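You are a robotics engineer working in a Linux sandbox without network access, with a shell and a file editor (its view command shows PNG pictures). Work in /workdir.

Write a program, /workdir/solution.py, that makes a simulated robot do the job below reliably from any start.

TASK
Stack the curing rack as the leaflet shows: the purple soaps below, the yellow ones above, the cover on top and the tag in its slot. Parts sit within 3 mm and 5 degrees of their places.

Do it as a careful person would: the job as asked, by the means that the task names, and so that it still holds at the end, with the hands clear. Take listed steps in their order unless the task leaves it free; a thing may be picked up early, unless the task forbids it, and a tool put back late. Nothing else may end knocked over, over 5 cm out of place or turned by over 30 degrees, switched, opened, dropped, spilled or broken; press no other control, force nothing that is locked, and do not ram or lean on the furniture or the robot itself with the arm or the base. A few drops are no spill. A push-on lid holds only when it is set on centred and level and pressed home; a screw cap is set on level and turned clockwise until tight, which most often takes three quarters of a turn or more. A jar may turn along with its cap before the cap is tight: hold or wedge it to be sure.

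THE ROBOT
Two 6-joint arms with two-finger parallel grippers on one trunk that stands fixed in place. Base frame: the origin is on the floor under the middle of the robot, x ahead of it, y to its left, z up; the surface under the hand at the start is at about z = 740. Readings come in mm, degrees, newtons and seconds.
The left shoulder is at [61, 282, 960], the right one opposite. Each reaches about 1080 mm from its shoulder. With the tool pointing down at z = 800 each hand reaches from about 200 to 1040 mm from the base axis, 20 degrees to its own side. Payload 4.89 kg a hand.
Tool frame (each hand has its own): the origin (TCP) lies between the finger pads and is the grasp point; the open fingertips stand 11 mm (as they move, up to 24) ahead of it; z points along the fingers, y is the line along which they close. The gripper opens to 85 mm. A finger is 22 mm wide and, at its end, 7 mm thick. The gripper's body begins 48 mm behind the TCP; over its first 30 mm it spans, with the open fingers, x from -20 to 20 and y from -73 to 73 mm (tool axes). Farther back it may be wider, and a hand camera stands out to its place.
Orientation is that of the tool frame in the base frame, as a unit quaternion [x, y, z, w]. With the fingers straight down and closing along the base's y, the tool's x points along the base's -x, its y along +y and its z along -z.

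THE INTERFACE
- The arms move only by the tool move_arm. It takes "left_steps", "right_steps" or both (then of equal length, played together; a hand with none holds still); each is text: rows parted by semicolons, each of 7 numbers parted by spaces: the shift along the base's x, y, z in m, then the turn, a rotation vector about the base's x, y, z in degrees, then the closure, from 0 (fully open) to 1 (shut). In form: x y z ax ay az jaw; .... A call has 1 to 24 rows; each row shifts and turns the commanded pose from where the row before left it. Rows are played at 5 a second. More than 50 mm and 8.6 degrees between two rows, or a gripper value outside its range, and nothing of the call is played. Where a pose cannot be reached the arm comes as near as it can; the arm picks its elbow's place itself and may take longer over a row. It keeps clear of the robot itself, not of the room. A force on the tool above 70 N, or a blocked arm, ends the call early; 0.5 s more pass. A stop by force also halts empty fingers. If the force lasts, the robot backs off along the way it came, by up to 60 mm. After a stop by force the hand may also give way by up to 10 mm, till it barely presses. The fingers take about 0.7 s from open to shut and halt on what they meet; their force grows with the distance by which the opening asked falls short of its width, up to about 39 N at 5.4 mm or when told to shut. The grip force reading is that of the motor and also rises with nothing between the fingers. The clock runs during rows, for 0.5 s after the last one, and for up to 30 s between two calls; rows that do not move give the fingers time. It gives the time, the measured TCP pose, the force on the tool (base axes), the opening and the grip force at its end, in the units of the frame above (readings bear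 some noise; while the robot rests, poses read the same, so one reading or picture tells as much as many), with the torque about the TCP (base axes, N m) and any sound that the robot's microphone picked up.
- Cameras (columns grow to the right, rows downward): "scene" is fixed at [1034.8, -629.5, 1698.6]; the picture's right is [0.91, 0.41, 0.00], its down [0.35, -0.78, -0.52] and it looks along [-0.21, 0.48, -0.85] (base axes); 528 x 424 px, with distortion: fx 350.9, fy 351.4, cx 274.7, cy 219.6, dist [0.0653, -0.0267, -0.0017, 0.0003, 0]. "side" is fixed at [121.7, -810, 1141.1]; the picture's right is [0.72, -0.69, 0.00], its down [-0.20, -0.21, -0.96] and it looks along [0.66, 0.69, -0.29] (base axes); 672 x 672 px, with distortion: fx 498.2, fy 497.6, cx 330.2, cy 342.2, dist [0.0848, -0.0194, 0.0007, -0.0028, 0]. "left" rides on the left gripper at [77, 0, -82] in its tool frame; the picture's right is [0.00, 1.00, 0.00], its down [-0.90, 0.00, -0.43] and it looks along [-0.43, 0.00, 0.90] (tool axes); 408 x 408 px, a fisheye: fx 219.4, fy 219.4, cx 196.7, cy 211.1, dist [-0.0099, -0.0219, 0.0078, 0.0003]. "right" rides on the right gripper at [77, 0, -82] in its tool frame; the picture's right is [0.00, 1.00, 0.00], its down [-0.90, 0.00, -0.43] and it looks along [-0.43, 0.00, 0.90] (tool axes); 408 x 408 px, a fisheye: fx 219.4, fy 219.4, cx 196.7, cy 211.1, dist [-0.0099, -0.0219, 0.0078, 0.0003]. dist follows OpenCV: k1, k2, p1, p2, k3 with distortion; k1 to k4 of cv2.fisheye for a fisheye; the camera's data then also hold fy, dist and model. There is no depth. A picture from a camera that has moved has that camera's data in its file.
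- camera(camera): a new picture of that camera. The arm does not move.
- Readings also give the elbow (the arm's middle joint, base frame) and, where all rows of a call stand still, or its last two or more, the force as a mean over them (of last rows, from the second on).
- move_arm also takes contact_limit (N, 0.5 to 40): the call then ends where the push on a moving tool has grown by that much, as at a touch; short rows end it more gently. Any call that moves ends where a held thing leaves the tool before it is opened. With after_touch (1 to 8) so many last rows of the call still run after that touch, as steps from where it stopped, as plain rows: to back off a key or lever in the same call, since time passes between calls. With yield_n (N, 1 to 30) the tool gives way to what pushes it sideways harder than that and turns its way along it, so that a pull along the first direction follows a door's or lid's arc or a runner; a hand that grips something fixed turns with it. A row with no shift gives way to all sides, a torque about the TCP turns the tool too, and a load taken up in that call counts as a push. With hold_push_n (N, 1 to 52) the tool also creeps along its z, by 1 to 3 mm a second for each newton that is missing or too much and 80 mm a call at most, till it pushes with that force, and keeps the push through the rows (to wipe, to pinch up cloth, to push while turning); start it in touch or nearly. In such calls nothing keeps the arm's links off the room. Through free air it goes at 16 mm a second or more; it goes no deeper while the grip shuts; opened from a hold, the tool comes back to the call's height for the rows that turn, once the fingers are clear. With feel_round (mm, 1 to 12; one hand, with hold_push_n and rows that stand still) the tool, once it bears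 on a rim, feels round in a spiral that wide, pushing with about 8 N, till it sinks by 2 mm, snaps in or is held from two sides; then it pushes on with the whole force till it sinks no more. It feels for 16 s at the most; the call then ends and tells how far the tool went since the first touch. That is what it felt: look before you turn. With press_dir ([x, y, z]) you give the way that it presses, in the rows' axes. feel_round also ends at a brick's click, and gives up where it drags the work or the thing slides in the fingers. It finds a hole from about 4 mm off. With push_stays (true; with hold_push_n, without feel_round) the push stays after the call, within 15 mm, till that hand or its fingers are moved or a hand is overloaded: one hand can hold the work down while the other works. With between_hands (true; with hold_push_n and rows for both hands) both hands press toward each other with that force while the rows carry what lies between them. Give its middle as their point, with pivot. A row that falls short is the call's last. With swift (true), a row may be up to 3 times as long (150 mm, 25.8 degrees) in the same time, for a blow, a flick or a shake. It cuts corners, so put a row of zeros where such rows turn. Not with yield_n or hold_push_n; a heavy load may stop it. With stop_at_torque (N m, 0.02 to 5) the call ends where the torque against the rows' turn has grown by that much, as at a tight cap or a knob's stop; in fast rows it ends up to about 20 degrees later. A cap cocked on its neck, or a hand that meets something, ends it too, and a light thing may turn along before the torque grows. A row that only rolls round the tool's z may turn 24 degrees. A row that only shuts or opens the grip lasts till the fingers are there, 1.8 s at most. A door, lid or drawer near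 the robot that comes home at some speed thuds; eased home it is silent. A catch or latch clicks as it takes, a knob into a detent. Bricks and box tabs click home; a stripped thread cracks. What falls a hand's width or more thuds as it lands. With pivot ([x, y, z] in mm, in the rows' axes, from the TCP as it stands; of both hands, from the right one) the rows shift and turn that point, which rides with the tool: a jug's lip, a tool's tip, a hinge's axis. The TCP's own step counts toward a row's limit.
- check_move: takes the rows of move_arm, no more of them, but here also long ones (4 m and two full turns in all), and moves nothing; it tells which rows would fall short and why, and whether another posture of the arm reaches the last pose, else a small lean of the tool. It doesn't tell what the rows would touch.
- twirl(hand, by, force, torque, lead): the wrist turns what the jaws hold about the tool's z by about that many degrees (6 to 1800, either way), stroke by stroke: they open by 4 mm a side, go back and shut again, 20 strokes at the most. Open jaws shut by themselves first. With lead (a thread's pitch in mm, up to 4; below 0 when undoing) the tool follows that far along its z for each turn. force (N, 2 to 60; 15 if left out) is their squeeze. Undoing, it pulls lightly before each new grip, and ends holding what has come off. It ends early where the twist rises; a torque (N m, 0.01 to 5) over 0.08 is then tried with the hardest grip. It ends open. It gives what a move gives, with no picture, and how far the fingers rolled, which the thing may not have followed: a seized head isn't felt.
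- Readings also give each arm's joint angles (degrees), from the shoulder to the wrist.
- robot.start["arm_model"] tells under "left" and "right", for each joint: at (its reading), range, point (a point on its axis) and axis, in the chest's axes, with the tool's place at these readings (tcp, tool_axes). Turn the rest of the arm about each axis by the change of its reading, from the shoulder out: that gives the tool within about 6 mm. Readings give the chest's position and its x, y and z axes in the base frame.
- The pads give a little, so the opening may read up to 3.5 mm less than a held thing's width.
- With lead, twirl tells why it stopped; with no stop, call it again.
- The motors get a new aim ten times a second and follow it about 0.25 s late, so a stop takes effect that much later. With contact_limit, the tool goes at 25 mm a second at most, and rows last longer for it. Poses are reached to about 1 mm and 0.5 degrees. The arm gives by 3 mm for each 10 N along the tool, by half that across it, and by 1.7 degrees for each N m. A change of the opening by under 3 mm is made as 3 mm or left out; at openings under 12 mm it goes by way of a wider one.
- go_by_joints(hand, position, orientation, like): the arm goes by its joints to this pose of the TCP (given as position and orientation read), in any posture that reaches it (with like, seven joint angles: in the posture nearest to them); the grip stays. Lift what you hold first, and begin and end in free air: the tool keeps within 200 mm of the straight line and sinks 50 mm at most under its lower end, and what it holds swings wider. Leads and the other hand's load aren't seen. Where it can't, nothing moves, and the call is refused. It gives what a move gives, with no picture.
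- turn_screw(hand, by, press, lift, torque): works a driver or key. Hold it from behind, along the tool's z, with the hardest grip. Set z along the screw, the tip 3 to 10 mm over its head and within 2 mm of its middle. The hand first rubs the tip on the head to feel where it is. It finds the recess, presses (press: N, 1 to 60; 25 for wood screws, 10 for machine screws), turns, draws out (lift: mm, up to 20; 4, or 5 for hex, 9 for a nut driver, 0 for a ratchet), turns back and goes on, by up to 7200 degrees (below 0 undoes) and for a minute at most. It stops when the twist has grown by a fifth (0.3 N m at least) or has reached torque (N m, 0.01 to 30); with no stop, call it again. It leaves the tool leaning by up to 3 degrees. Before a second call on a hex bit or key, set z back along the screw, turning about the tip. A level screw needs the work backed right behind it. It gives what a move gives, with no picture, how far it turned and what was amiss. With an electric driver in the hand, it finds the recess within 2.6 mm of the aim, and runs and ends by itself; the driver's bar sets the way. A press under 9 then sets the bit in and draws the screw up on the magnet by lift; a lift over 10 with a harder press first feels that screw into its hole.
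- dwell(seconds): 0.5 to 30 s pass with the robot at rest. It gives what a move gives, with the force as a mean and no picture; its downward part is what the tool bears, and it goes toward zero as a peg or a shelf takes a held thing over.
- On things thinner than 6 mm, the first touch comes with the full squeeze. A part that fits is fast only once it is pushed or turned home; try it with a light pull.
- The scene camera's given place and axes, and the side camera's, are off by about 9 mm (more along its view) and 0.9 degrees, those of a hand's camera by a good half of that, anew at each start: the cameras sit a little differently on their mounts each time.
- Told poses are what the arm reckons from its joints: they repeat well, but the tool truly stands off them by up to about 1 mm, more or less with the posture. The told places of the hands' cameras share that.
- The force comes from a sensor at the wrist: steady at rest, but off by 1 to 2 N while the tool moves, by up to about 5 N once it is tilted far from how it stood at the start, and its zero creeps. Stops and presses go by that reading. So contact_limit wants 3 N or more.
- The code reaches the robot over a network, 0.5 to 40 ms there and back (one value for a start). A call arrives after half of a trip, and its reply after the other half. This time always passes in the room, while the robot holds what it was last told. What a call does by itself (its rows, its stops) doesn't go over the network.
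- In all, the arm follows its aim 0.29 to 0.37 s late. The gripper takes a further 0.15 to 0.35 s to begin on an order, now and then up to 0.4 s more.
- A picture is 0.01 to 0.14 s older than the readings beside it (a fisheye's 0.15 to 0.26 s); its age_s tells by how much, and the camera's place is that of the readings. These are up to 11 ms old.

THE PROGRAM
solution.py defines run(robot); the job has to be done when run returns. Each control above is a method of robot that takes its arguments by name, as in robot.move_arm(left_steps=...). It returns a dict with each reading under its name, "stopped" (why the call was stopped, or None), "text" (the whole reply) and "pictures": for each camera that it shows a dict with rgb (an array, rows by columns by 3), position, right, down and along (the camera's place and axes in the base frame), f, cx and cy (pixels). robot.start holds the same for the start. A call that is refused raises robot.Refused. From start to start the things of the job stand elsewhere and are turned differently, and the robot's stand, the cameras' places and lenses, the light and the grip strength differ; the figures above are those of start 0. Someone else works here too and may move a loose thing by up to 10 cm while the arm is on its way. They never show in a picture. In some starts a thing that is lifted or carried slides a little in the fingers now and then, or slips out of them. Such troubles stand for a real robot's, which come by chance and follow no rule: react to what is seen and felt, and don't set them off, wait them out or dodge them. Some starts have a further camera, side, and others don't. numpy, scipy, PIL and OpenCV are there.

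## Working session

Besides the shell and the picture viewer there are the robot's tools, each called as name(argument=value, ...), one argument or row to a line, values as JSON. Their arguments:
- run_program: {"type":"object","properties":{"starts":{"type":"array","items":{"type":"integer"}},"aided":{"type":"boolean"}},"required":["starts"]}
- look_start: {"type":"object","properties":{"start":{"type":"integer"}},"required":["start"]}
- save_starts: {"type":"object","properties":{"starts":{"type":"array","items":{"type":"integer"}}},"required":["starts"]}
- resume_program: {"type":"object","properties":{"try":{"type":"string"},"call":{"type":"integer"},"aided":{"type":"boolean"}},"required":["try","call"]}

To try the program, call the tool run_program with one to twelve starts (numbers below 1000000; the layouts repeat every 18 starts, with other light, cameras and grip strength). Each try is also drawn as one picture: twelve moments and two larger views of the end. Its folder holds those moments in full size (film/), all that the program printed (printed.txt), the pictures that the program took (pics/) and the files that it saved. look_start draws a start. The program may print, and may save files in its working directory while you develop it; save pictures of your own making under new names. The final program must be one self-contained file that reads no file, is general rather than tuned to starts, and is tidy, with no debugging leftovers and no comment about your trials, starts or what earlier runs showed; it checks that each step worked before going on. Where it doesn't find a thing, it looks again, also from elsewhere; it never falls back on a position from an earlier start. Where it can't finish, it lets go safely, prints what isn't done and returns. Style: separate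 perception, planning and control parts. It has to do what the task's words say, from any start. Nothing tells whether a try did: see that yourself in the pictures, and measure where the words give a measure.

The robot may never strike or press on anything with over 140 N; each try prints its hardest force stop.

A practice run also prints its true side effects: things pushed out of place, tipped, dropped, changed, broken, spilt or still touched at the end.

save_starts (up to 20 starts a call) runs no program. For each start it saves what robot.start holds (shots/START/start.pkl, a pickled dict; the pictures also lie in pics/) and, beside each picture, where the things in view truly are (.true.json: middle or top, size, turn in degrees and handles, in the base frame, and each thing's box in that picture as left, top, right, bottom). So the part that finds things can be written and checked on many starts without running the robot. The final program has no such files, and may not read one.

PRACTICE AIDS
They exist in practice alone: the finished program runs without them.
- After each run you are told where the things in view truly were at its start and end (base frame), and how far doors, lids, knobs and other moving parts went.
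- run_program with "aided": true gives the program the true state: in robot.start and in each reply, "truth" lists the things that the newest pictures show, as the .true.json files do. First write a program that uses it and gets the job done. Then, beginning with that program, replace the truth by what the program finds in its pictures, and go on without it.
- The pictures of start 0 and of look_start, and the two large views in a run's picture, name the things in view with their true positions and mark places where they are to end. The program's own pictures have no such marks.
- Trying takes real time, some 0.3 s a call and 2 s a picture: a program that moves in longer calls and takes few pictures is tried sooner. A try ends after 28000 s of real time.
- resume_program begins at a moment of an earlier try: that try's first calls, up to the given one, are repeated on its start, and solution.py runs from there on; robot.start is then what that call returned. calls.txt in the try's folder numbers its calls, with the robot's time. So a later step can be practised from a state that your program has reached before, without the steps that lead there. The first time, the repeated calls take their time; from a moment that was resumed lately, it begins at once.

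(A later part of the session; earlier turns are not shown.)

```bash
cd /workdir; cat src/40_planning.py
```

```text
# ======================================================================================
# Planning: viewpoints, ways, grasps and the moves that bring a part to its place
# ======================================================================================

class Space:
    """The room that one arm has among the obstacles, with what it carries (in the tool frame)."""

    LINK_MARGIN = 12.0

    def __init__(self, kinematics, obstacles, hand, load=None):
        self.kinematics, self.obstacles, self.hand, self.load = kinematics, obstacles, hand, load

    def gap(self, tool, enough=15.0):
        """The least distance from the obstacles, up to `enough`."""
        moving = [self.hand.at(tool), self.kinematics.links(tool, self.kinematics.posture(tool)).grown(self.LINK_MARGIN)]
        if self.load is not None:
            moving.append(self.load.at(tool))
        return Boxes.join(moving).gap(self.obstacles, enough)

    def shaft_gap(self, tool, enough):
        """The least gap at a pose and on the straight way up from it."""
        least = enough
        for rise in (0, 30, 60):
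            least = least if least < 0 else self.gap(moved(tool, rise * lifting_way(tool)), least)
        return least

    def inward(self, point):
        return unit((self.kinematics.shoulder - point) * (1, 1, 0))

    def raised(self, tool, height):
        """The pose at no less than a height, drawn in or pushed out as far as the arm's reach demands."""
        pose = moved(tool, max(0.0, height - tool[2, 3]) * Z)
        wrist, angles, _, _ = self.kinematics.posture(pose)
        least = min(6.0, self.kinematics.posture(tool).ease) - 1e-6
        easier = self.inward(wrist) * np.sign(norm(wrist - self.kinematics.shoulder) - 550)
        for distance in range(0, 300, 10):
            pose = self.kinematics.tool(wrist + distance * easier, angles, pose[2, 3])
            if self.kinematics.posture(pose).ease >= least:
                break
        return pose

    def leg(self, start, end):
        """Poses from one to another, with the wrist on a straight line and its angles changing evenly."""
        a, b = self.kinematics.posture(start), self.kinematics.posture(end)
        travel = max(norm(b.wrist - a.wrist), norm(end[:3, 3] - start[:3, 3]))
        count = int(np.ceil(max(travel / 20, np.abs(b.angles - a.angles).sum() / 4) - 0.01))
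        return [self.kinematics.tool(a.wrist + s * (b.wrist - a.wrist), a.angles + s * (b.angles - a.angles),
                                     start[2, 3] + s * (end[2, 3] - start[2, 3]))
                for s in np.linspace(0, 1, count + 1)[1:]]

    def above(self, tool, height):
        """The height of the TCP at which the hand and its load are all above a height."""
        carried = Boxes.join([self.hand] + ([] if self.load is None else [self.load]))
        return height + tool[2, 3] - carried.at(tool).corners()[:, 2].min()

    def hover(self, tool, height):
        """A pose over another, or a little short of it, with the hand and its load above a height and in the clear."""
        lowest = self.above(tool, height)
        poses = (self.raised(moved(tool, back * self.inward(tool[:3, 3])), lowest + rise)
                 for back in (0, 50, 100) for rise in range(0, 150, 10))
        return next((pose for pose in poses if self.gap(pose) >= 15), self.raised(tool, lowest))

    def way(self, start, goal, floor):
        """The lowest free way from pose to pose as a list of legs, or None; a long one stays above the floor."""
        at_start, at_goal = self.gap(start), self.gap(goal)
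        low = min(start[2, 3], goal[2, 3])
        if norm((goal - start)[:2, 3]) > 80:
            low = max(low, self.above(start, floor), self.above(goal, floor))
        for wanted, rise in itertools.product((15.0, 6.0), range(0, 330, 30)):
            corners = [start, self.raised(start, low + rise), self.raised(goal, low + rise), goal]
            legs = [self.leg(a, b) for a, b in zip(corners, corners[1:])]
            needed = np.minimum(wanted, (at_start, wanted, at_goal)) - 0.5
            if all(self.kinematics.posture(pose).ease > -3 and self.gap(pose) >= least
                   for n in (1, 0, 2) for pose, least in zip(legs[n], itertools.repeat(needed[n]))):
                return [leg for leg in legs if leg]
        return None

    def effort(self, start, goal):
        a, b = self.kinematics.posture(start), self.kinematics.posture(goal)
        return norm(b.wrist - a.wrist) / 400 + np.abs(b.angles - a.angles).sum() / 150


def looking(eye, target, twist):
    """The pose of a tool whose camera, from a place, has a target in the clear above the fingers."""
    pointing = unit(target - eye)
    closing = unit(cross(pointing, turn(twist * Z) @ -X))
    axes = tool_axes(closing, pointing)
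    return frame(eye - axes @ CAMERA_ON_TOOL[:3, 3], axes)


def viewpoint(space, now, eye, target, twists=range(-180, 180, 30), stray=200):
    """A free pose from which to look at a target, with the camera as near to a place as can be."""
    for drawn_in, rise in sorted(itertools.product(range(0, stray + 1, 40), (0, 50, 100)), key=sum):
        poses = [looking(eye + drawn_in * space.inward(eye) + rise * Z, target, twist) for twist in twists]
        for pose in sorted(poses, key=lambda p: space.effort(now, p)):
            if space.kinematics.posture(pose).ease > 8 and space.gap(pose, 30) >= 30:
                return pose
    return None


def parking(kinematics, bench):
    """The pose, drawn back from the bench and clear of the furniture, in which an idle arm waits."""
    space = Space(kinematics, bench.obstacles(), gripper(round(FULL_OPENING)))
    poses = [kinematics.tool(kinematics.shoulder + turn(angle * Z) @ (reach, kinematics.offset, 0), (0, 0, 0), 1030)
             for angle in range(-20, 21, 10) for reach in (400, 480)]
    return max(poses, key=lambda pose: (space.gap(pose, 60), norm(pose[:3, 3] - bench.mat.position)))


Grasp = namedtuple("Grasp", "pose width cost")
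MAKESHIFT = 3.0  # the cost of a grasp that is only good for fetching a part nearer


def grasps_round(shape, closing, width, spots, tilts, depths, cost=0.0):
    """Grasps that close along one axis of a part, tilted about it, with the fingertips so deep past a spot."""
    down = -Z if closing[2] == 0 else -Y
    for (rank, spot), tilt, (shallow, depth), side in itertools.product(
            enumerate(spots), tilts, enumerate(depths), (1, -1)):
        pointing = turn(tilt * closing) @ down
        pose = frame(spot + (depth - fingertip(width)) * pointing, tool_axes(side * closing, pointing))
        if Boxes.join([fingers(round(width + 8))[2:], PALM, COLLAR, HAND_CAMERA]).at(pose).gap(shape.hull, 3) > 2:
            yield Grasp(pose, width, cost + 0.35 * rank + 0.25 * shallow)


def distinct(shape, grasps):
    """The grasps without those that a symmetry of the part turns into one another."""
    kept = []
    for grasp in sorted(grasps, key=lambda g: g.cost):
        twins = np.array([alike @ grasp.pose for alike in shape.alike])
        if all(np.abs(twins - other.pose).max((1, 2)).min() > 0.01 for other in kept):
            kept.append(grasp)
    return kept


@functools.lru_cache(maxsize=None)
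def grasps_of(shape):
    tilts, origin = range(-45, 46, 15), np.zeros(3)
    if shape in SOAPS:
        quarter = (0, 15, 25, 35, 45, 55, 65, 75, 90)
        families = [(Y, 26.0, [origin], quarter, (0, -8)),
                    (X, 80.0, [origin, 12 * Z], quarter, (7, 0, -6), 0.4),
                    (Z, 58.0, [origin, 18 * X, -18 * X], quarter[:6], (7, 0, -6), 0.4)]
    elif shape is POST:
        families = [(Y, 20.0, [22 * Z, 6 * Z], (0, 15, 30, 45, 55, 70, 90), (14, 6, 0))]
    elif shape is TAG:
        families = [(X, 2.0, [2 * Z], tilts, (0, -5))]
    elif shape is TRAY:
        families = [(X, 25.5, [38.75 * X + 10 * Z], tilts, (6, 3, 0, -3)),
                    (Y, 24.0, [118 * Y + 12 * Z], tilts, (6, 3, 0), MAKESHIFT)]
    else:
        families = [(X, 18.0, [36 * Z], tilts, (6, 3, 0, -3)), (Y, 79.0, [36 * Z], tilts, (6, 3, 0), 0.6)]
    grasps = itertools.chain(*(grasps_round(shape, *family) for family in families))
    return distinct(shape, [grasp for grasp in grasps
                            if fingers(round(grasp.width + 8))[:2].at(grasp.pose).gap(shape.hull, 3) > 2])


def clear_opening(grasp, play):
    """The opening at which the fingers pass a part with so much play a side."""
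    return min(FULL_OPENING, max(grasp.width + 2 * play, 14.0))


def lifting_way(tool):
    """Up, as nearly as the fingers can go without sweeping sideways."""
    return unit(Z - tool[2, 1] * tool[:3, 1])


def clear_of(part, tool, margin):
    """The pose from which a tool comes down on a part: its fingertips so far above the part's top."""
    up = lifting_way(tool)
    rise = (part.hull().corners() @ up).max() - (fingers(0)[:2].at(tool).corners() @ up).min()
    return moved(tool, (rise + margin) * up)


def lifted(tool):
    """Where a tool stands once it has lifted a part off its place."""
    return moved(tool, 30 * lifting_way(tool))


def over_part(space, bench, part, tool):
    """The pose from which a hand first looks at the part that it is to take."""
    return space.hover(tool, max(part.top + 45, bench.safe_height()))


def over_seat(space, bench, seat, tool):
    """The pose from which a loaded hand first looks at the rack; it holds a deck aside, to see past it."""
    aside = -150 * bench.base.pose[:3, 0] if seat.shape in DECKS else np.zeros(3)
    return space.hover(moved(tool, aside), max(member.top for member in bench.rack()) + 20)


def probes(shape, pose):
    """Rounds of sideways offsets to try in turn till a part goes in at a pose.

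    With each comes a leeway: how high the part may seem to stop, having slid unseen in the fingers, and yet be in.
    """
    if shape is TAG:
        rings = [[(0, 1.1 * n * side) for n in steps for side in (1, -1)] for steps in ((1, 2, 3), (4, 5, 6, 7))]
        leeways = (9.0, 9.0, 9.0)
    elif shape in SOAPS:
        rings = [[(0, 2.5), (0, -2.5)], [(0, 5), (0, -5), *itertools.product((4, -4), (0, 2.5, -2.5))]]
        leeways = (3.0, 3.0, 5.0)
    else:
        rings = [[radius * turn(stride * n * Z)[:2, 0] for n in range(count)]
                 for radius, stride, count in ((1.0, 144, 5), (2.0, 135, 8))]
        leeways = (5.0, 5.0, 5.0)
    return [([pose[:3, :2] @ offset for offset in [(0, 0), *ring]], leeway)
            for ring, leeway in zip(([], *rings), leeways)]


Hold = namedtuple("Hold", "hand grasp tool opening cost pose")
Pair = namedtuple("Pair", "cost pick place")
Move = namedtuple("Move", "part pick place seat")


class Planner:
    """Chooses hands and grasps. A hold is a grasp of one hand on a part that rests in some pose."""

    LEAST_GAP = 1.5
    HOVER = 35.0
    EASY = 6.0  # the cost up to which a move is made without looking for a better one
    STOP = 2.0  # the cost of setting a part down on its way

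    def __init__(self, bench, kinematics, hands, failed=()):
        self.bench, self.kinematics, self.hands, self.failed = bench, kinematics, hands, failed
        self.parking = {hand: parking(arm, bench) for hand, arm in kinematics.items()}
        self.known, self.barred = {}, []

    def obstacles(self, hand, without):
        idle = [arm.body(self.parking[other]) for other, arm in self.kinematics.items() if other != hand]
        return Boxes.join([self.bench.obstacles(without), *idle])

    def holds(self, part, pose, plays):
        """For each hand and grasp, the best free hold on a part in a pose, unless it is like a barred one.

        `plays` gives the cost of each play that may be left beside the pads, the widest first.
        """
        def allowed(hold):
            return not any(hold.hand == old.hand and norm((hold.pose - old.pose)[:3, 3]) < 1
                           and np.abs(hold.tool - old.tool)[:3, :3].max() < 0.1 for old in self.barred)

        request = (part, pose.tobytes(), *plays)
        if request not in self.known:
            self.known[request] = {(hand, number): hold for hand in self.hands
                                   for number, hold in self._holds_of(hand, part, pose, plays)}
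        return {key: hold for key, hold in self.known[request].items() if allowed(hold)}

    def _holds_of(self, hand, part, pose, plays):
        """Yields numbers of grasps with holds for them; a later hold for a number is a better one."""
        kinematics, obstacles, turns = self.kinematics[hand], self.obstacles(hand, [part]), part.shape.alike
        if part.shape is POST:
            turns = [alike @ frame(rotation=turn(angle * Z)) for alike in turns for angle in range(0, 360, 15)]
        for number, grasp in enumerate(grasps_of(part.shape)):
            tools = [tool for tool in (pose @ alike @ grasp.pose for alike in turns)
                     if tool[2, 2] < -0.35 and abs(tool[2, 1]) < 0.45]
            least = np.inf
            for strain, n in sorted((self._strain(kinematics, tool), n) for n, tool in enumerate(tools)):
                if strain >= least:
                    break
                opening, risk = self._room(kinematics, obstacles, grasp, tools[n], plays)
                if strain + risk < least:
                    least = strain + risk
                    yield number, Hold(hand, grasp, tools[n], opening, least, pose)

    def _room(self, kinematics, obstacles, grasp, tool, plays):
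        """The widest opening for which there is room round a grasp, and a cost for how tight that room is."""
        for play, cost in plays.items():
            opening = clear_opening(grasp, play)
            hand = gripper(round(grasp.width), round(opening))
            gap = Space(kinematics, obstacles, hand).shaft_gap(tool, 6.0)
            if gap >= self.LEAST_GAP:
                berth = Space(kinematics, FURNITURE.at(self.bench.mat.pose), hand).gap(tool, 20.0)
                return opening, cost + 0.12 * (6.0 - gap) + 0.15 * (20.0 - berth)
        return None, np.inf

    def _strain(self, kinematics, tool):
        """What a pose and the hover above it ask of an arm; infinite where it can't take them."""
        posture = kinematics.posture(tool)
        if posture.ease < 2:
            return np.inf
        ease = min(posture.ease, kinematics.posture(moved(tool, self.HOVER * Z)).ease)
        if ease < 0:
            return np.inf
        tilt = np.degrees(np.arccos(np.clip(-tool[2, 2], -1, 1)))
        return (tilt / 50) ** 2 + max(0.0, 14 - ease) / 7 + abs(posture.angles[2]) / 400

    def picks(self, part):
        """The holds on a part where it rests; those like the ones that have failed cost more."""
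        def penalty(hold):
            return sum(2.0 if old.grasp is hold.grasp else 1.2 for old in self.failed
                       if old.hand == hold.hand and old.grasp.width == hold.grasp.width
                       and norm((old.pose - hold.pose)[:3, 3]) < 10 and old.tool[:3, 2] @ hold.tool[:3, 2] > 0.9)

        return {key: hold._replace(cost=hold.cost + penalty(hold))
                for key, hold in self.holds(part, part.pose, {7.0: 0.0, 4.0: 0.5, 2.0: 3.5}).items()}

    def places(self, part, pose):
        """The holds with which a part can be seated in a pose."""
        return {key: hold for key, hold in self.holds(part, pose, {4.0: 0.0}).items() if hold.grasp.cost < MAKESHIFT}

    def stops(self, part, pose):
        """The holds with which a part can be set down in a pose and taken up again."""
        return self.holds(part, pose, {7.0: 0.0})

    @staticmethod
    def pair(picks, places):
        """The cheapest pick and place with the same hand and grasp."""
        pairs = [Pair(picks[key].cost + places[key].cost + picks[key].grasp.cost, picks[key], places[key])
                 for key in sorted(picks.keys() & places.keys())]
        return min(pairs, key=lambda pair: pair.cost, default=Pair(np.inf, None, None))

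    def next_move(self, seats):
        """The next move towards filling one of the seats for which the arm has free ways, or None."""
        for _ in range(40):
            move = self._choose(seats)
            blocked = move and self._blocked(move)
            if not blocked:
                return move
            self.barred.append(blocked)
        return None

    def _blocked(self, move):
        """The hold of a move that the arm can't get to from its parking pose, or back from; else None."""
        bench, (part, pick, place, seat) = self.bench, move
        kinematics, home = self.kinematics[pick.hand], self.parking[pick.hand]
        wide, narrow = (Space(kinematics, self.obstacles(pick.hand, []), gripper(round(opening)))
                        for opening in (FULL_OPENING, pick.opening))
        loaded = Space(kinematics, self.obstacles(pick.hand, [part]), gripper(round(pick.grasp.width)),
                       part.shape.hull.at(inverse(pick.tool) @ part.pose))
        first, last = over_part(wide, bench, part, pick.tool), moved(place.tool, 30 * Z)
        third = over_seat(loaded, bench, seat, place.tool) if seat else last
        trips = [(pick, wide, home, first), (pick, narrow, first, clear_of(part, pick.tool, 8)),
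                 (pick, loaded, lifted(pick.tool), home), (place, loaded, home, third), (place, loaded, third, last)]
        return next((hold for hold, space, start, goal in trips
                     if space.way(start, goal, bench.safe_height()) is None), None)

    def _choose(self, seats):
        """The cheapest move towards filling one of the seats. What lies on a deck is taken first."""
        parts = self.bench.loose(seats[0].shape)
        for part in self.bench.clutter():
            move = self._fill([part], seats) if part in parts else None
            move = move or self._set_aside(part)
            if move:
                return move
        return (self._fill(parts, seats) or self._unblock(parts, seats)) if parts else None

    def _fill(self, parts, seats):
        """The best move of one of the parts straight into a seat, or to a stop on the way there."""
        picks = {part: self.picks(part) for part in parts}
        places = {seat: self.places(parts[0], self.bench.place_of(seat)) for seat in seats}
        least, best = np.inf, None
        for part, seat in itertools.product(parts, seats):
            cost, pick, place = self.pair(picks[part], places[seat])
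            cost += norm(part.position - self.bench.place_of(seat)[:3, 3]) / 500
            if cost < least:
                least, best = cost, Move(part, pick, place, seat)
        places = [holds for holds in places.values() if holds]
        takeable = [part for part in parts if picks[part] and places]
        for part in sorted(takeable, key=lambda part: min(hold.cost for hold in picks[part].values())):
            if least < self.EASY + self.STOP * (best is not None and best.seat is None):
                break
            cost, first = self._regrasp(part, picks[part], places)
            if cost < least:
                least, best = cost, Move(part, first.pick, first.place, None)
        return best

    def _regrasp(self, part, picks, places):
        """The cost of the best route to a seat by way of one or two stops, and the pair of holds that begins it."""
        reached, onward, best = [], [], (np.inf, None)
        for number, poses in enumerate(self.resting_places(part)):
            for there in (self.stops(part, pose) for pose in poses):
                first, last = self.pair(picks, there), min(self.pair(there, holds).cost for holds in places)
                reached += [(first, there, last)] if first.pick else []
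                onward += [(there, last)] if last < np.inf else []
            routes = [(first.cost + last + self.STOP, first) for first, _, last in reached]
            if number >= 2:
                routes += [(first.cost + self.pair(here, there).cost + last + 2.5 * self.STOP, first)
                           for (first, here, _), (there, last) in itertools.product(reached, onward)]
            best = min(routes + [best], key=lambda route: route[0])
            if best[0] < (self.EASY + self.STOP if number < 2 else np.inf):
                break
        return best

    def _set_aside(self, part, avoided=()):
        """A move of a part to an open place, far from the avoided ones."""
        picks = self.picks(part)
        for poses in self.resting_places(part, avoided) if picks else []:
            best = min((self.pair(picks, self.stops(part, pose)) for pose in poses), key=lambda pair: pair.cost)
            if best.pick:
                return Move(part, best.pick, best.place, None)
        return None

    def _unblock(self, parts, seats):
        """A move that takes away the loose thing which keeps the hands most from the parts, or from the seats."""
        def options(without):
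            planner = copy.copy(self)
            planner.bench, planner.known = copy.copy(self.bench), {}
            planner.bench.parts = [part for part in self.bench.parts if part is not without]
            return np.array([sum(len(planner.picks(part)) for part in parts),
                             sum(len(planner.places(parts[0], self.bench.place_of(seat))) for seat in seats)])

        wanted = parts + [Part(seat.shape, self.bench.place_of(seat)) for seat in seats]
        hulls, now = Boxes.join(part.hull() for part in wanted), options(None)
        gains = {other: (options(other) - now)[now.argmin()]
                 for other in self.bench.loose() if other.hull().gap(hulls, 120) < 120}
        blockers = sorted((other for other in gains if gains[other] > 0), key=lambda other: -gains[other])
        return next(filter(None, (self._set_aside(other, wanted) for other in blockers)), None)

    def resting_places(self, part, avoided=()):
        """Groups of poses in which a part could be set down: empty holders, then open spots; the handiest first."""
        bench, mat = self.bench, self.bench.mat.pose
        others = Boxes.join([bench.obstacles(without=[part])[2:],
                             *(other.hull().grown(70) for other in avoided if other is not part)])
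        for stand in bench.stands:
            if stand.shape is HOLDERS.get(part.shape) and all(
                    norm(other.position - stand.position) > (110 if other in avoided else 15) for other in bench.parts):
                yield [stand.pose]
        stances = {TAG: [], POST: POST.stances[1:]}.get(part.shape, part.shape.stances[:2])
        half = min(0.4 * norm(part.shape.size[:2]), 70)
        spots = []
        for x, y in itertools.product(range(-140, 141, 35), range(-560, 561, 35)):
            spot = mat @ frame((x, y, 0 if abs(y) < MAT_HALF[1] else -MAT_THICKNESS))
            room = Boxes.spanning([span(half, half, (1, 60))]).at(spot).gap(others, 50)
            way = norm(spot[:3, 3] - bench.base.position) + norm(spot[:3, 3] - part.position) / 2
            spots += [(way - 6 * room, spot)] if room > 12 else []
        taken = []
        for _, spot in sorted(spots, key=lambda entry: entry[0]):
            if len(taken) < 12 and all(norm(spot[:3, 3] - other) > 65 for other in taken):
                poses = [spot @ frame(rotation=turn(yaw * Z)) @ stance
                         for stance in stances for yaw in range(0, 180, 30)]
                poses = [pose for pose in poses if self._rests(part.shape.hull.at(pose), others)]
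                if poses:
                    taken.append(spot[:3, 3])
                    yield poses

    def _rests(self, hull, others):
        """Whether a hull lies firmly on the mat or wholly beside one of its ends, and clear of other things."""
        corners = apply(inverse(self.bench.mat.pose), hull.corners())[:, :2]
        core = 0.6 * corners + 0.4 * corners.mean(0)
        firm = (np.abs(core) < MAT_HALF).all() or (np.abs(np.abs(corners) - (0, 525)) < (190, 85)).all()
        return firm and hull.gap(others, 12) >= 12
```

```bash
cd /workdir; cat src/50_control.py src/60_job.py
```

```text
# ======================================================================================
# Control: one arm's motions and pictures
# ======================================================================================

class Arm:
    """Moves one hand, keeps track of its commanded pose and takes its pictures."""

    MOST_ROWS = 24

    def __init__(self, robot, hand):
        self.robot, self.hand, self.readings = robot, hand, robot.start
        chest = frame(robot.start["chest position"], np.array(robot.start["chest axes"], float).T)
        self.kinematics = Kinematics(robot.start["arm_model"][hand], chest)
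        self.mount = Mount()
        self.aim = self.tool
        self.closure = float(np.clip(1 - self.opening / FULL_OPENING, 0, 1))
        self.load, self.grip = None, None

    def reading(self, name):
        return np.array(self.readings[f"{self.hand}_{name}"], float)

    @property
    def tool(self):
        return frame(self.reading("position"), Rotation.from_quat(self.reading("orientation")).as_matrix())

    @property
    def opening(self):
        return float(self.reading("grip_width"))

    @property
    def shut(self):
        """Whether the fingers have closed on nothing."""
        return self.opening < 0.8

    def carry(self, part):
        """From now on the part goes with the hand, as it lies in it now."""
        self.load, self.grip = part, None if part is None else inverse(self.tool) @ part.pose

    def play(self, poses, **options):
        """Plays a row for each pose, more for a long step. Returns why the robot stopped early, or None."""
        steps = []
        for last, pose in zip([self.aim] + poses, poses):
            shift, spin = difference(last, pose)
            count = 1 + int(max(norm(shift) / 48, norm(spin) / 8.4))
            steps += [(shift / count, spin / count)] * count
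        for first in range(0, len(steps), self.MOST_ROWS):
            rows, aim = [], self.aim
            for shift, spin in steps[first:first + self.MOST_ROWS]:
                rows.append(" ".join(f"{value:.6f}" for value in (*shift / 1000, *spin, self.closure)))
                aim = moved(aim, shift, spin)
            try:
                self.readings = self.robot.move_arm(**{f"{self.hand}_steps": ";".join(rows)}, **options)
            except self.robot.Refused as refusal:
                raise Trouble(f"a move of the {self.hand} arm was refused: {refusal}")
            shift, spin = difference(aim, self.tool)
            stopped = self.readings["stopped"] or ("it fell short" if norm(shift) > 8 or norm(spin) > 4 else None)
            self.aim = self.tool if stopped else aim
            if self.load is not None:
                self.load.pose = self.tool @ self.grip
                if self.shut:
                    raise Trouble(f"the {self.load.shape.name} slipped out of the fingers")
            if stopped:
                return stopped
        return None

    def follow(self, legs):
        """Travels along legs of closely spaced poses, easing in and out of each."""
        poses, last = [], self.aim
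        for leg in legs:
            marks = [last] + leg
            count = int(np.ceil(len(leg) * (0.85 if self.load is None else 1.2))) + 1
            for share in np.linspace(0, 1, count + 1)[1:]:
                along = len(leg) * (1 - np.cos(np.pi * share)) / 2
                n = min(int(along), len(leg) - 1)
                poses.append(between(marks[n], marks[n + 1], along - n))
            last = leg[-1]
            poses.append(last)
        return self.play(poses + [last] * 2)

    def slide(self, goal, step=12.0, limit=None):
        """Goes straight to a pose, so many mm a row; with a limit it stops at a touch of that force."""
        shift, spin = difference(self.aim, goal)
        count = max(1, int(np.ceil(max(norm(shift) / step, norm(spin) / 3))))
        poses = [between(self.aim, goal, share) for share in np.linspace(0, 1, count + 1)[1:]]
        return self.play(poses + [goal] * 2, **({} if limit is None else {"contact_limit": limit}))

    def trim(self, goal):
        """Takes out what the arm has fallen short of a pose."""
        shift, spin = difference(self.tool, goal)
        if norm(shift) > 0.35 or norm(spin) > 0.25:
            self.play([moved(self.aim, shift, spin)] * 3)

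    def set_opening(self, opening):
        self.closure = float(np.clip((FULL_OPENING - opening) / 85.6, 0, 1)) if opening > 0 else 1.0
        self.play([self.aim] * 5)

    def holding_at(self, pose, shift=(0, 0, 0)):
        """The pose of the tool that brings its load to a pose, or to a shift from there."""
        return moved(pose, shift) @ inverse(self.grip)

    def view(self):
        picture = self.robot.camera(camera=self.hand)["pictures"][self.hand]
        return View(picture, self.mount, self.tool, self.opening)


class Crew:
    """Gets the two arms about among the things on the bench."""

    def __init__(self, arms, bench):
        self.arms, self.bench = arms, bench

    def other(self, arm):
        return next(other for other in self.arms.values() if other is not arm)

    def nearer(self, point):
        return min(self.arms.values(), key=lambda arm: norm((arm.kinematics.shoulder - point)[:2]))

    def space(self, arm):
        other = self.other(arm)
        obstacles = Boxes.join([self.bench.obstacles([arm.load]), other.kinematics.body(other.tool, other.opening)])
        load = None if arm.load is None else arm.load.shape.hull.at(arm.grip)
        return Space(arm.kinematics, obstacles, gripper(round(arm.opening)), load)

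    def way(self, arm, goal):
        """The legs of a free way to a pose, if need be by the arm's parking pose; None where there is none."""
        space, floor = self.space(arm), self.bench.safe_height()
        legs = space.way(arm.aim, goal, floor)
        if legs is None:
            home = parking(arm.kinematics, self.bench)
            out, back = space.way(arm.aim, home, floor), space.way(home, goal, floor)
            legs = None if out is None or back is None else out + back
        return legs

    def travel(self, arm, goal, legs=None):
        legs = legs or self.way(arm, goal)
        if legs is None:
            raise Trouble(f"the {arm.hand} arm has no free way")
        stopped = arm.follow(legs) if legs else None
        if stopped:
            raise Trouble(f"the {arm.hand} arm was stopped on its way: {stopped}")

    @staticmethod
    def slide(arm, goal, **options):
        stopped = arm.slide(goal, **options)
        if stopped:
            raise Trouble(f"the {arm.hand} hand was stopped: {stopped}")

    def withdraw(self, arm):
        """Lifts a hand out from between the things."""
        space, up = self.space(arm), lifting_way(arm.aim)
        least = space.above(arm.aim, self.bench.safe_height() + 20) - arm.aim[2, 3]
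        rises = (rise for rise in range(0, 150, 10) if rise >= least and space.gap(moved(arm.aim, rise * up)) >= 15)
        rise = next(rises, 100)
        if rise:
            arm.slide(moved(arm.aim, rise * up), step=8)

    def park(self, arm):
        pose = parking(arm.kinematics, self.bench)
        if max(map(norm, difference(arm.aim, pose))) > 10:
            self.travel(arm, pose)

    def look(self, arm, eye, target, **options):
        """A view of a target from about a place, or None where the arm has no such viewpoint."""
        pose = viewpoint(self.space(arm), arm.aim, eye, target, **options)
        legs = None if pose is None else self.way(arm, pose)
        if legs is None:
            return None
        self.travel(arm, pose, legs)
        return arm.view()


# ======================================================================================
# Control: looking round, taking and placing, and the job as a whole
# ======================================================================================

def locate_mat(robot, arms):
    """The mat's pose from the first pictures, else from new ones with the hands tilted this way and that."""
    pictures = robot.start["pictures"]
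    views = [View(picture, arms[name].mount, arms[name].tool) if name in HANDS else View(picture, Mount())
             for name, picture in pictures.items()]
    for spin in (25 * X, -25 * X, -25 * Y, 25 * Y):
        pose = find_mat(views)
        if pose is not None:
            return pose
        for arm in arms.values():
            home = arm.aim
            arm.slide(moved(home, spin=spin))
            views.append(arm.view())
            arm.slide(home)
    return find_mat(views)


class Lookout:
    """Takes the pictures that keep the belief about the bench true."""

    def __init__(self, crew):
        self.crew, self.bench = crew, crew.bench
        self.rounds = itertools.count()
        self.doubted = []

    def survey(self):
        """Views of the whole bench; each time they are taken from other places than the time before."""
        crew, mat, views = self.crew, self.bench.mat.pose, []
        height = max([290] + [part.top - mat[2, 3] + 170 for part in self.bench.parts])
        ys, rows = [((400, 240, 80, -80, -240, -400), ((-230, -90), (40, 60))),
                    ((460, 320, 160, 10, -160, -320, -480), ((-130, -130), (110, 160)))][next(self.rounds) % 2]
        stations = [((x, y, height), (aim, 0.95 * y, 0)) for n, y in enumerate(ys) for x, aim in rows[::(-1) ** n]]
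        for arm in crew.arms.values():
            mine = [(apply(mat, eye), apply(mat, target)) for eye, target in stations
                    if crew.nearer(apply(mat, (0, eye[1], 0))) is arm]
            if mine:
                crew.park(crew.other(arm))
            views += filter(None, (crew.look(arm, eye, target) for eye, target in mine))
        return views

    def calibrate(self, arm, base, views):
        """Looks at the base with the hand turned this way and that, to learn how its camera sits."""
        self.crew.park(self.crew.other(arm))
        more = []
        for twist in (-120, -75, -30, 15, 60, 105):
            eye = base.position + turn(twist * Z) @ (-70 if twist % 2 else -20, 0, 230)
            more += filter(None, [self.crew.look(arm, eye, base.position, twists=(twist, twist - 20, twist + 20))])
        own = nearest_views(base, more + [view for view in views if view.mount is arm.mount], 10)
        arm.mount.calibrated = len(own) > 4 and calibrate(arm.mount, Part(BASE, base.pose), own) > 0.6
        return more

    def get_acquainted(self):
        """Calibrates the hands' cameras and finds the kit; it looks again while anything is lacking."""
        bench = self.bench
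        for _ in range(3):
            views = self.survey()
            used = [arm for arm in self.crew.arms.values() if any(view.mount is arm.mount for view in views)]
            raw = [arm for arm in used if not arm.mount.calibrated]
            if raw:
                bench.parts, bench.stands = [], []
                for pose in proposals(BASE, volume_over(bench, views))[:1]:
                    for arm in raw:
                        views += self.calibrate(arm, Part(BASE, pose), views)
                follow_mat(bench, views)
            take_stock(bench, views)
            if not bench.lacking() and all(arm.mount.calibrated for arm in used):
                return

    def look_round(self):
        """Finds everything anew; it looks a second time, from elsewhere, if anything is lacking."""
        for _ in range(2):
            take_stock(self.bench, self.survey())
            if not self.bench.lacking():
                return

    def check_part(self, part, view, spread):
        seen = sight(part, [view], self.bench.things(), spread)
        if not seen.plausible:
            raise Trouble(f"the {part.shape.name} is not where it was")
        self.bench.shift(part, seen.pose)

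    def check_rack(self, deck, view):
        """Measures where the rack stands, if the view shows enough of its top deck."""
        if len(visible_edges(deck, view, self.bench.things())[0]) > 90:
            self.check_part(deck, view, (2.5, 2.5, 0.5, 0.05, 0.05, 1))

    def check_surroundings(self, view, without):
        """Makes sure that no loose thing near the hand has been moved."""
        for part in self.bench.loose():
            near = norm((part.position - view.tool[:3, 3])[:2]) < 220
            if near and part not in self.doubted + [without] and gone(part, [view], self.bench.things()):
                self.doubted.append(part)
                raise Trouble(f"a {part.shape.name} nearby has been moved")

    def check_load(self, arm, view):
        """Measures how the part lies in the hand. The tag shows only its edge there, and is left to the touch."""
        part = arm.load
        if part.shape is not TAG:
            seen = sight_in_hand(part, view, self.bench.things())
            if seen.colour < 0.2:
                raise Trouble(f"the {part.shape.name} can't be made out in the hand")
            part.pose = seen.pose
            arm.carry(part)

    def check_seated(self, part, arm):
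        """Makes sure that a part which has been let go sits where it should."""
        view = arm.view()
        seen = sight(part, [view], self.bench.things(), (2, 2, 2, 2, 2, 2))
        if seen.convincing and astray(part, seen.pose):
            part.pose = seen.pose
            raise Trouble(f"the {part.shape.name} sits off its place")
        if not seen.convincing and seen.colour < 0.5:
            raise Trouble(f"the {part.shape.name} did not stay in its place")

    def review(self, seats):
        """Looks at the rack from both sides of its front, and makes sure that these seats are still filled."""
        crew, base, views = self.crew, self.bench.base, []
        arm, top = crew.nearer(base.position), self.bench.top_deck().top - base.position[2]
        crew.park(crew.other(arm))
        for side in (1, -1):
            eye, target = apply(base.pose, [(-170, 110 * side, top / 2 + 190), (0, 20 * side, top / 2 + 20)])
            views += filter(None, [crew.look(arm, eye, target)])
        follow_rack(self.bench, views)
        for seat in review_seats(self.bench, views, seats):
            raise Trouble(f"the seat of {seat.name} is not filled as it should be")


class Job:
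    """Takes the parts and sets them in their places, and recovers from what goes wrong."""

    TOUCH = 6.0
    PATIENCE = 6

    def __init__(self, arms, bench):
        self.arms, self.bench = arms, bench
        self.crew = Crew(arms, bench)
        self.lookout = Lookout(self.crew)
        self.origin, self.tried, self.reviewed = None, [], False

    def approach(self, arm, part, hold):
        """Brings the open hand over a part. False where it lies too far from the plan for that hold."""
        crew, planned = self.crew, part.pose
        if arm.opening < FULL_OPENING - 3:
            arm.set_opening(FULL_OPENING)
        crew.travel(arm, over_part(crew.space(arm), self.bench, part, hold.tool))
        view = arm.view()
        self.lookout.check_part(part, view, (4, 4, 0.5, 0.3, 0.3, 5))
        self.lookout.check_surroundings(view, part)
        if max(misfit(part, planned)) > 4:
            return False
        if hold.opening < arm.opening - 3:
            arm.set_opening(hold.opening)
        crew.travel(arm, clear_of(part, part.pose @ inverse(planned) @ hold.tool, 8))
        self.lookout.check_part(part, arm.view(), (2, 2, 0.5, 0.3, 0.3, 2))
        return max(misfit(part, planned)) <= 5

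    def grasp(self, arm, part, hold):
        """Goes down over a part, shuts the fingers, which centre it between them, and lifts it."""
        nominal = inverse(hold.tool) @ hold.pose
        self.crew.slide(arm, part.pose @ inverse(nominal), step=4, limit=self.TOUCH + 2)
        shift, spin = difference(nominal, inverse(arm.tool) @ part.pose)
        arm.set_opening(0)
        width = arm.opening
        if arm.shut or not -3.5 < width - hold.grasp.width < 2.5:
            arm.set_opening(hold.opening)
            raise Trouble(f"the fingers closed to {width} mm on the {part.shape.name}")
        arm.load, arm.grip = part, moved(nominal, shift * (1, 0, 1), spin * (0, 1, 0))
        self.origin = hold._replace(pose=arm.tool @ arm.grip)
        self.crew.slide(arm, lifted(arm.aim), step=5)

    def lower(self, arm, pose, depth, offsets, leeway):
        """Lowers the load till it touches, at each offset from a pose in turn. True once it has gone in."""
        for offset in offsets:
            above = arm.holding_at(pose, offset + (depth + 3) * Z)
            self.crew.slide(arm, above, step=3, limit=self.TOUCH + 2)
            arm.trim(above)
            arm.slide(moved(arm.aim, -(depth + 6) * Z), step=1.5, limit=self.TOUCH)
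            height = arm.load.position[2] - pose[2, 3]
            if height < leeway:
                return True
            self.crew.slide(arm, moved(arm.aim, (depth + 3 - height) * Z), step=3)
        return False

    def release(self, arm, pose, opening):
        part = arm.load
        arm.carry(None)
        arm.set_opening(opening)
        part.pose = pose
        self.crew.slide(arm, clear_of(part, arm.aim, 20), step=6)

    def seat(self, arm, seat, facing, opening):
        """Brings the load over its seat, lines it up by sight and feels it in."""
        crew, lookout, part, deck = self.crew, self.lookout, arm.load, self.bench.deck_of(seat)

        def place():
            return self.bench.place_of(seat) @ facing

        def look(first=False):
            view = arm.view()
            lookout.check_load(arm, view)
            if first or part.shape is not COVER:
                lookout.check_rack(deck, view)

        crew.travel(arm, over_seat(crew.space(arm), self.bench, seat, arm.holding_at(place())))
        look(first=True)
        crew.travel(arm, arm.holding_at(place(), (seat.depth + 18) * Z))
        for offsets, leeway in probes(part.shape, place()):
            crew.slide(arm, arm.holding_at(place(), (seat.depth + 6) * Z), step=4, limit=self.TOUCH + 2)
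            look()
            if self.lower(arm, place(), seat.depth, offsets, leeway):
                break
        else:
            raise Trouble(f"the {part.shape.name} does not go in")
        self.release(arm, place(), opening)
        lookout.check_seated(part, arm)
        self.bench.seated[seat] = part

    def set_down(self, arm, pose, opening):
        """Sets the load down on the bench, or back into its holder, and lets go when it bears on something."""
        holder = any(norm(stand.position - pose[:3, 3]) < 10 for stand in self.bench.stands)
        depth, inside = HOLDER_DEPTH if holder else 0.0, False
        self.crew.travel(arm, arm.holding_at(pose, (depth + 30) * Z))
        with contextlib.suppress(Trouble):
            self.lookout.check_load(arm, arm.view())
            inside = holder and any(self.lower(arm, pose, depth, *probe) for probe in probes(arm.load.shape, pose)[1:])
        if not inside:
            arm.slide(arm.holding_at(pose, 12 * Z), step=4, limit=self.TOUCH)
            arm.slide(arm.holding_at(pose, -12 * Z), step=1.5, limit=self.TOUCH)
        self.release(arm, pose, opening)

    def step(self):
        """Makes one move towards filling the seats that are next."""
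        seats = self.bench.waiting()
        if seats[0].shape in DECKS and not self.reviewed:
            self.lookout.review(self.bench.open_seats())
            self.reviewed = True
        kinematics = {hand: arm.kinematics for hand, arm in self.arms.items()}
        usable = [hand for hand, arm in self.arms.items() if arm.mount.calibrated]
        move = Planner(self.bench, kinematics, usable, self.tried).next_move(seats) if self.bench.base else None
        if move is None:
            raise Trouble(f"no {seats[0].shape.name} can be brought to its place")
        arm = self.arms[move.pick.hand]
        self.crew.park(self.crew.other(arm))
        self.tried.append(move.pick)
        if self.approach(arm, move.part, move.pick):
            self.grasp(arm, move.part, move.pick)
            facing = inverse(move.place.pose) @ move.place.tool @ inverse(move.pick.tool) @ move.pick.pose
            if move.seat:
                self.seat(arm, move.seat, facing, move.place.opening)
            else:
                self.set_down(arm, move.place.pose @ facing, move.place.opening)
        self.tried.pop()

    def free_hands(self):
        """Puts back what a hand still holds, and lifts the hands clear."""
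        for arm in self.arms.values():
            if arm.load is not None and not arm.shut:
                with contextlib.suppress(Trouble):
                    self.crew.withdraw(arm)
                    self.set_down(arm, self.origin.pose, self.origin.opening)
            if arm.load is not None and not arm.shut:
                with contextlib.suppress(Trouble):
                    arm.slide(moved(arm.aim, (BENCH_HEIGHT - arm.aim[2, 3]) * Z), step=3, limit=self.TOUCH)
                    self.release(arm, arm.load.pose, self.origin.opening)
            if arm.load is not None:
                self.bench.forget(arm.load)
                arm.carry(None)
            self.crew.withdraw(arm)
            if arm.opening < FULL_OPENING - 3:
                arm.set_opening(FULL_OPENING)

    def work(self):
        """Fills seat after seat, till all are filled or too many moves in a row have brought no progress."""
        prepare, most, futile = self.lookout.get_acquainted, 0, 0
        while self.bench.waiting() and futile < self.PATIENCE:
            try:
                if prepare:
                    prepare()
                    prepare = None
                self.step()
                if not self.bench.waiting():
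                    self.lookout.review(STEPS[0] + STEPS[-1])
                futile += 0.25
            except Trouble as trouble:
                print(f"Trouble: {trouble}.")
                futile += 1
                self.free_hands()
                prepare, self.reviewed = prepare or self.lookout.look_round, False
            if len(self.bench.seated) > most:
                most, futile = len(self.bench.seated), 0
                self.lookout.doubted, self.tried, self.reviewed = [], [], False


def run(robot):
    arms = {hand: Arm(robot, hand) for hand in HANDS}
    empty = [seat for seats in STEPS for seat in seats]
    try:
        mat = locate_mat(robot, arms)
        if mat is None:
            raise Trouble("the mat with the kit is not in sight")
        job = Job(arms, Bench(mat))
        try:
            job.work()
        finally:
            empty = [seat for seat in empty if seat not in job.bench.seated]
        for arm in arms.values():
            job.crew.park(arm)
    except Trouble as trouble:
        print(f"Trouble: {trouble}.")
    print("Not done: " + ", ".join(seat.name for seat in empty) + "." if empty else "The rack is stacked.")
```

```bash
cd /workdir; ls runs/029_start50 | head -20; ls runs/029_start50/film; cat dev/build.sh; cat dev/tail.py | head -120; diff -r src tmp/src_029 && echo same
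```

```text
b000_after.pkl
b000_before.pkl
calls.txt
film
film.png
log.txt
p024.pkl
p029.pkl
p034.pkl
p039.pkl
p044.pkl
p049.pkl
p054.pkl
p059.pkl
p064.pkl
p071.pkl
p076.pkl
p081.pkl
p086.pkl
p091.pkl
00_0s.png
01_41s.png
02_69s.png
03_123s.png
04_220s.png
05_303s.png
06_377s.png
07_549s.png
08_763s.png
09_1000s.png
10_1110s.png
11_1271s.png
#!/bin/bash
cd /workdir; cat src/*.py > solution.py; [ "$1" = final ] || cat dev/tail.py >> solution.py; python3 -c "import ast;ast.parse(open('solution.py').read())"; wc -l solution.py


# ---- dev logging ----
import pickle as _pk, time as _tm, sys as _sys, traceback as _tb, builtins as _bi
np.set_printoptions(suppress=True,precision=2,linewidth=200)
_n=[len(__import__('glob').glob('v*.pkl'))]; _calls=[0]; _t0=_tm.time(); _deep=[0]
def _log(*a):
    with open('log.txt','a') as f: _bi.print(*a,file=f)
def print(*a):
    _bi.print(f'[{_calls[0]}]',*a); _log(f'!!! [{_calls[0]}]',*a)
def _v(self):
    picture = self.robot.camera(camera=self.hand)["pictures"][self.hand]; _calls[0]+=1
    _pk.dump(dict(picture=picture,hand=self.hand,tool=self.tool,opening=self.opening,mount=self.mount.error.copy(),clock=self.readings['clock']),open(f'v{_n[0]:03d}.pkl','wb'))
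    v=View(picture, self.mount, self.tool, self.opening); v.n=_n[0]; _n[0]+=1
    return v
Arm.view=_v
_sight=sight; _k=[0]
def sight(part,views,others,spread,axes=np.eye(3)):
    r=_sight(part,views,others,spread,axes); d=difference(part.pose,r.pose)
    if len(views)==1 and not _deep[0]:
        view=views[0]
        _log(f'     v{view.n} {part.shape.name}: e{r.edges:.2f} c{r.colour:.2f} n{r.count}',axes.T@d[0],axes.T@d[1])
        _pk.dump(dict(part=(part.shape.name,part.pose,r.pose),things=[(p.shape.name,p.pose) for p in others if p is not part],spread=spread,axes=axes),open(f's{view.n:03d}_{part.shape.name.split()[0]}.pkl','wb'))
    return r
_sih=sight_in_hand
def sight_in_hand(part,view,others):
    r=_sih(part,view,others); d=difference(part.pose,r.pose); axes=view.tool[:3,:3]
    _log(f'     v{view.n} hand {part.shape.name}: e{r.edges:.2f} c{r.colour:.2f} n{r.count}','' if r.pose is part.pose else f'SLID {axes.T@d[0]} {axes.T@d[1]}')
    _pk.dump(dict(part=(part.shape.name,part.pose,r.pose),things=[(p.shape.name,p.pose) for p in others if p is not part],axes=axes),open(f's{view.n:03d}_hand.pkl','wb'))
    return r
_gone=gone
def gone(part,views,others):
    on,b=colour_shown(part,views,others); l=np.mean(on or [0])-np.mean(b or [0])
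    if len(on)>=80 and l<0.5: _log(f'     gone? v{views[0].n} {part.shape.name} {part.position.round()} n{len(on)} l{l:.2f}')
    return _gone(part,views,others)
def _dump(bench,name):
    inv={id(p):s.name for s,p in bench.seated.items()}
    _pk.dump(dict(mat=bench.mat.pose,parts=[(p.shape.name,p.pose,inv.get(id(p))) for p in bench.parts],stands=[(p.shape.name,p.pose) for p in bench.stands]),open(name,'wb'))
_ts=take_stock
def take_stock(bench,views):
    before={id(p):(p,p.pose) for p in bench.parts}; _dump(bench,f'b{views[0].n:03d}_before.pkl')
    _deep[0]+=1; _ts(bench,views); _deep[0]-=1
    _dump(bench,f'b{views[0].n:03d}_after.pkl')
    _log(f'stock [{_calls[0]}] v{views[0].n}-{views[-1].n} lacking',{s.name:c for s,c in bench.lacking().items()},'stands',len(bench.stands))
    if before:
        for p,pose in before.values():
            if p not in bench.parts: _log('   lost',p.shape.name,pose[:3,3].round())
            elif norm(p.position-pose[:3,3])>3: _log('   shifted',p.shape.name,pose[:3,3].round(),(p.position-pose[:3,3]).round(1))
        for p in bench.parts:
            if id(p) not in before: _log('   new',p.shape.name,p.position.round(),p.pose[2,:3])
_rs=review_seats
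def review_seats(bench,views,seats):
    _dump(bench,f'r{views[0].n:03d}.pkl'); line=[]
    for seat in seats:
        part=bench.seated[seat]; sh=nearest_views(part,views); s=_sight(part,sh,bench.things(),(3,)*6); line.append(f'{seat.name[:1]}{seat.name[-1]} e{s.edges:.2f} c{s.colour:.2f} n{s.count} %.1f/%.1f'%misfit(part,s.pose))
    _deep[0]+=1; r=_rs(bench,views,seats); _deep[0]-=1
    _log(f'review v{views[0].n}',[s.name for s in r],' | '.join(line)); return r
_cal=calibrate
def calibrate(mount,part,views):
    r=_cal(mount,part,views); _log('calibrated',round(r,2),len(views),mount.error); return r
_nm=Planner.next_move
def _next(self,seats):
    t=_tm.process_time(); _dump(self.bench,f'p{_n[0]:03d}.pkl'); m=_nm(self,seats)
    if m: _log(f'move [{_calls[0]}] t{_tm.time()-_t0:.0f}',m.part.shape.name,m.part.position.round(),m.seat and m.seat.name,m.pick.hand,m.pick.grasp.width,m.pick.tool[:3,2],m.place.tool[:3,2],f'cpu{_tm.process_time()-t:.0f}')
    return m
Planner.next_move=_next
_lower=Job.lower
def _lo(self,arm,pose,depth,offsets,leeway):
    for o in offsets:
        _h[0]=None; r=_lower(self,arm,pose,depth,[o],leeway); _log('   lower',o.round(1),r,'at',None if _h[0] is None else _h[0][0]-pose[:3,3],_h[0] and _h[0][1],'w',arm.opening)
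        if r: return True
    return False
Job.lower=_lo
_h=[None]; _slide=Arm.slide
def _sl(self,goal,step=12.0,limit=None):
    r=_slide(self,goal,step,limit)
    if step==1.5 and self.load is not None: _h[0]=(self.load.position.copy(),self.reading('ft_force'))
    return r
Arm.slide=_sl
_fh=Job.free_hands
def _free(self):
    _dump(self.bench,f'f{_calls[0]:04d}.pkl')
    for a in self.arms.values(): _log('   hand',a.hand,a.tool[:3,3].round(1),a.tool[:3,2],a.tool[:3,1],a.opening,a.load and a.load.shape.name)
    _pk.dump({h:(a.tool,a.opening,a.grip) for h,a in self.arms.items()},open(f'h{_calls[0]:04d}.pkl','wb'))
    _fh(self)
Job.free_hands=_free
_run=run
def run(robot):
    class R:
        start=robot.start; Refused=robot.Refused
        def camera(s,**k): return robot.camera(**k)
        def move_arm(s,**k):
            r=robot.move_arm(**k); _calls[0]+=1
            if r['stopped'] and 'as much as was asked' not in r['stopped']: _log(f'   stop [{_calls[0]}]',r['stopped'][:200])
            for line in r['text'].split('\n'):
                if 'heard' in line: _log(f'   sound [{_calls[0]}]',line[line.index('heard'):][:120])
            return r
    try: _run(R())
    except Exception: print(_tb.format_exc())
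    _log('end',_calls[0],round(_tm.time()-_t0))
same
```

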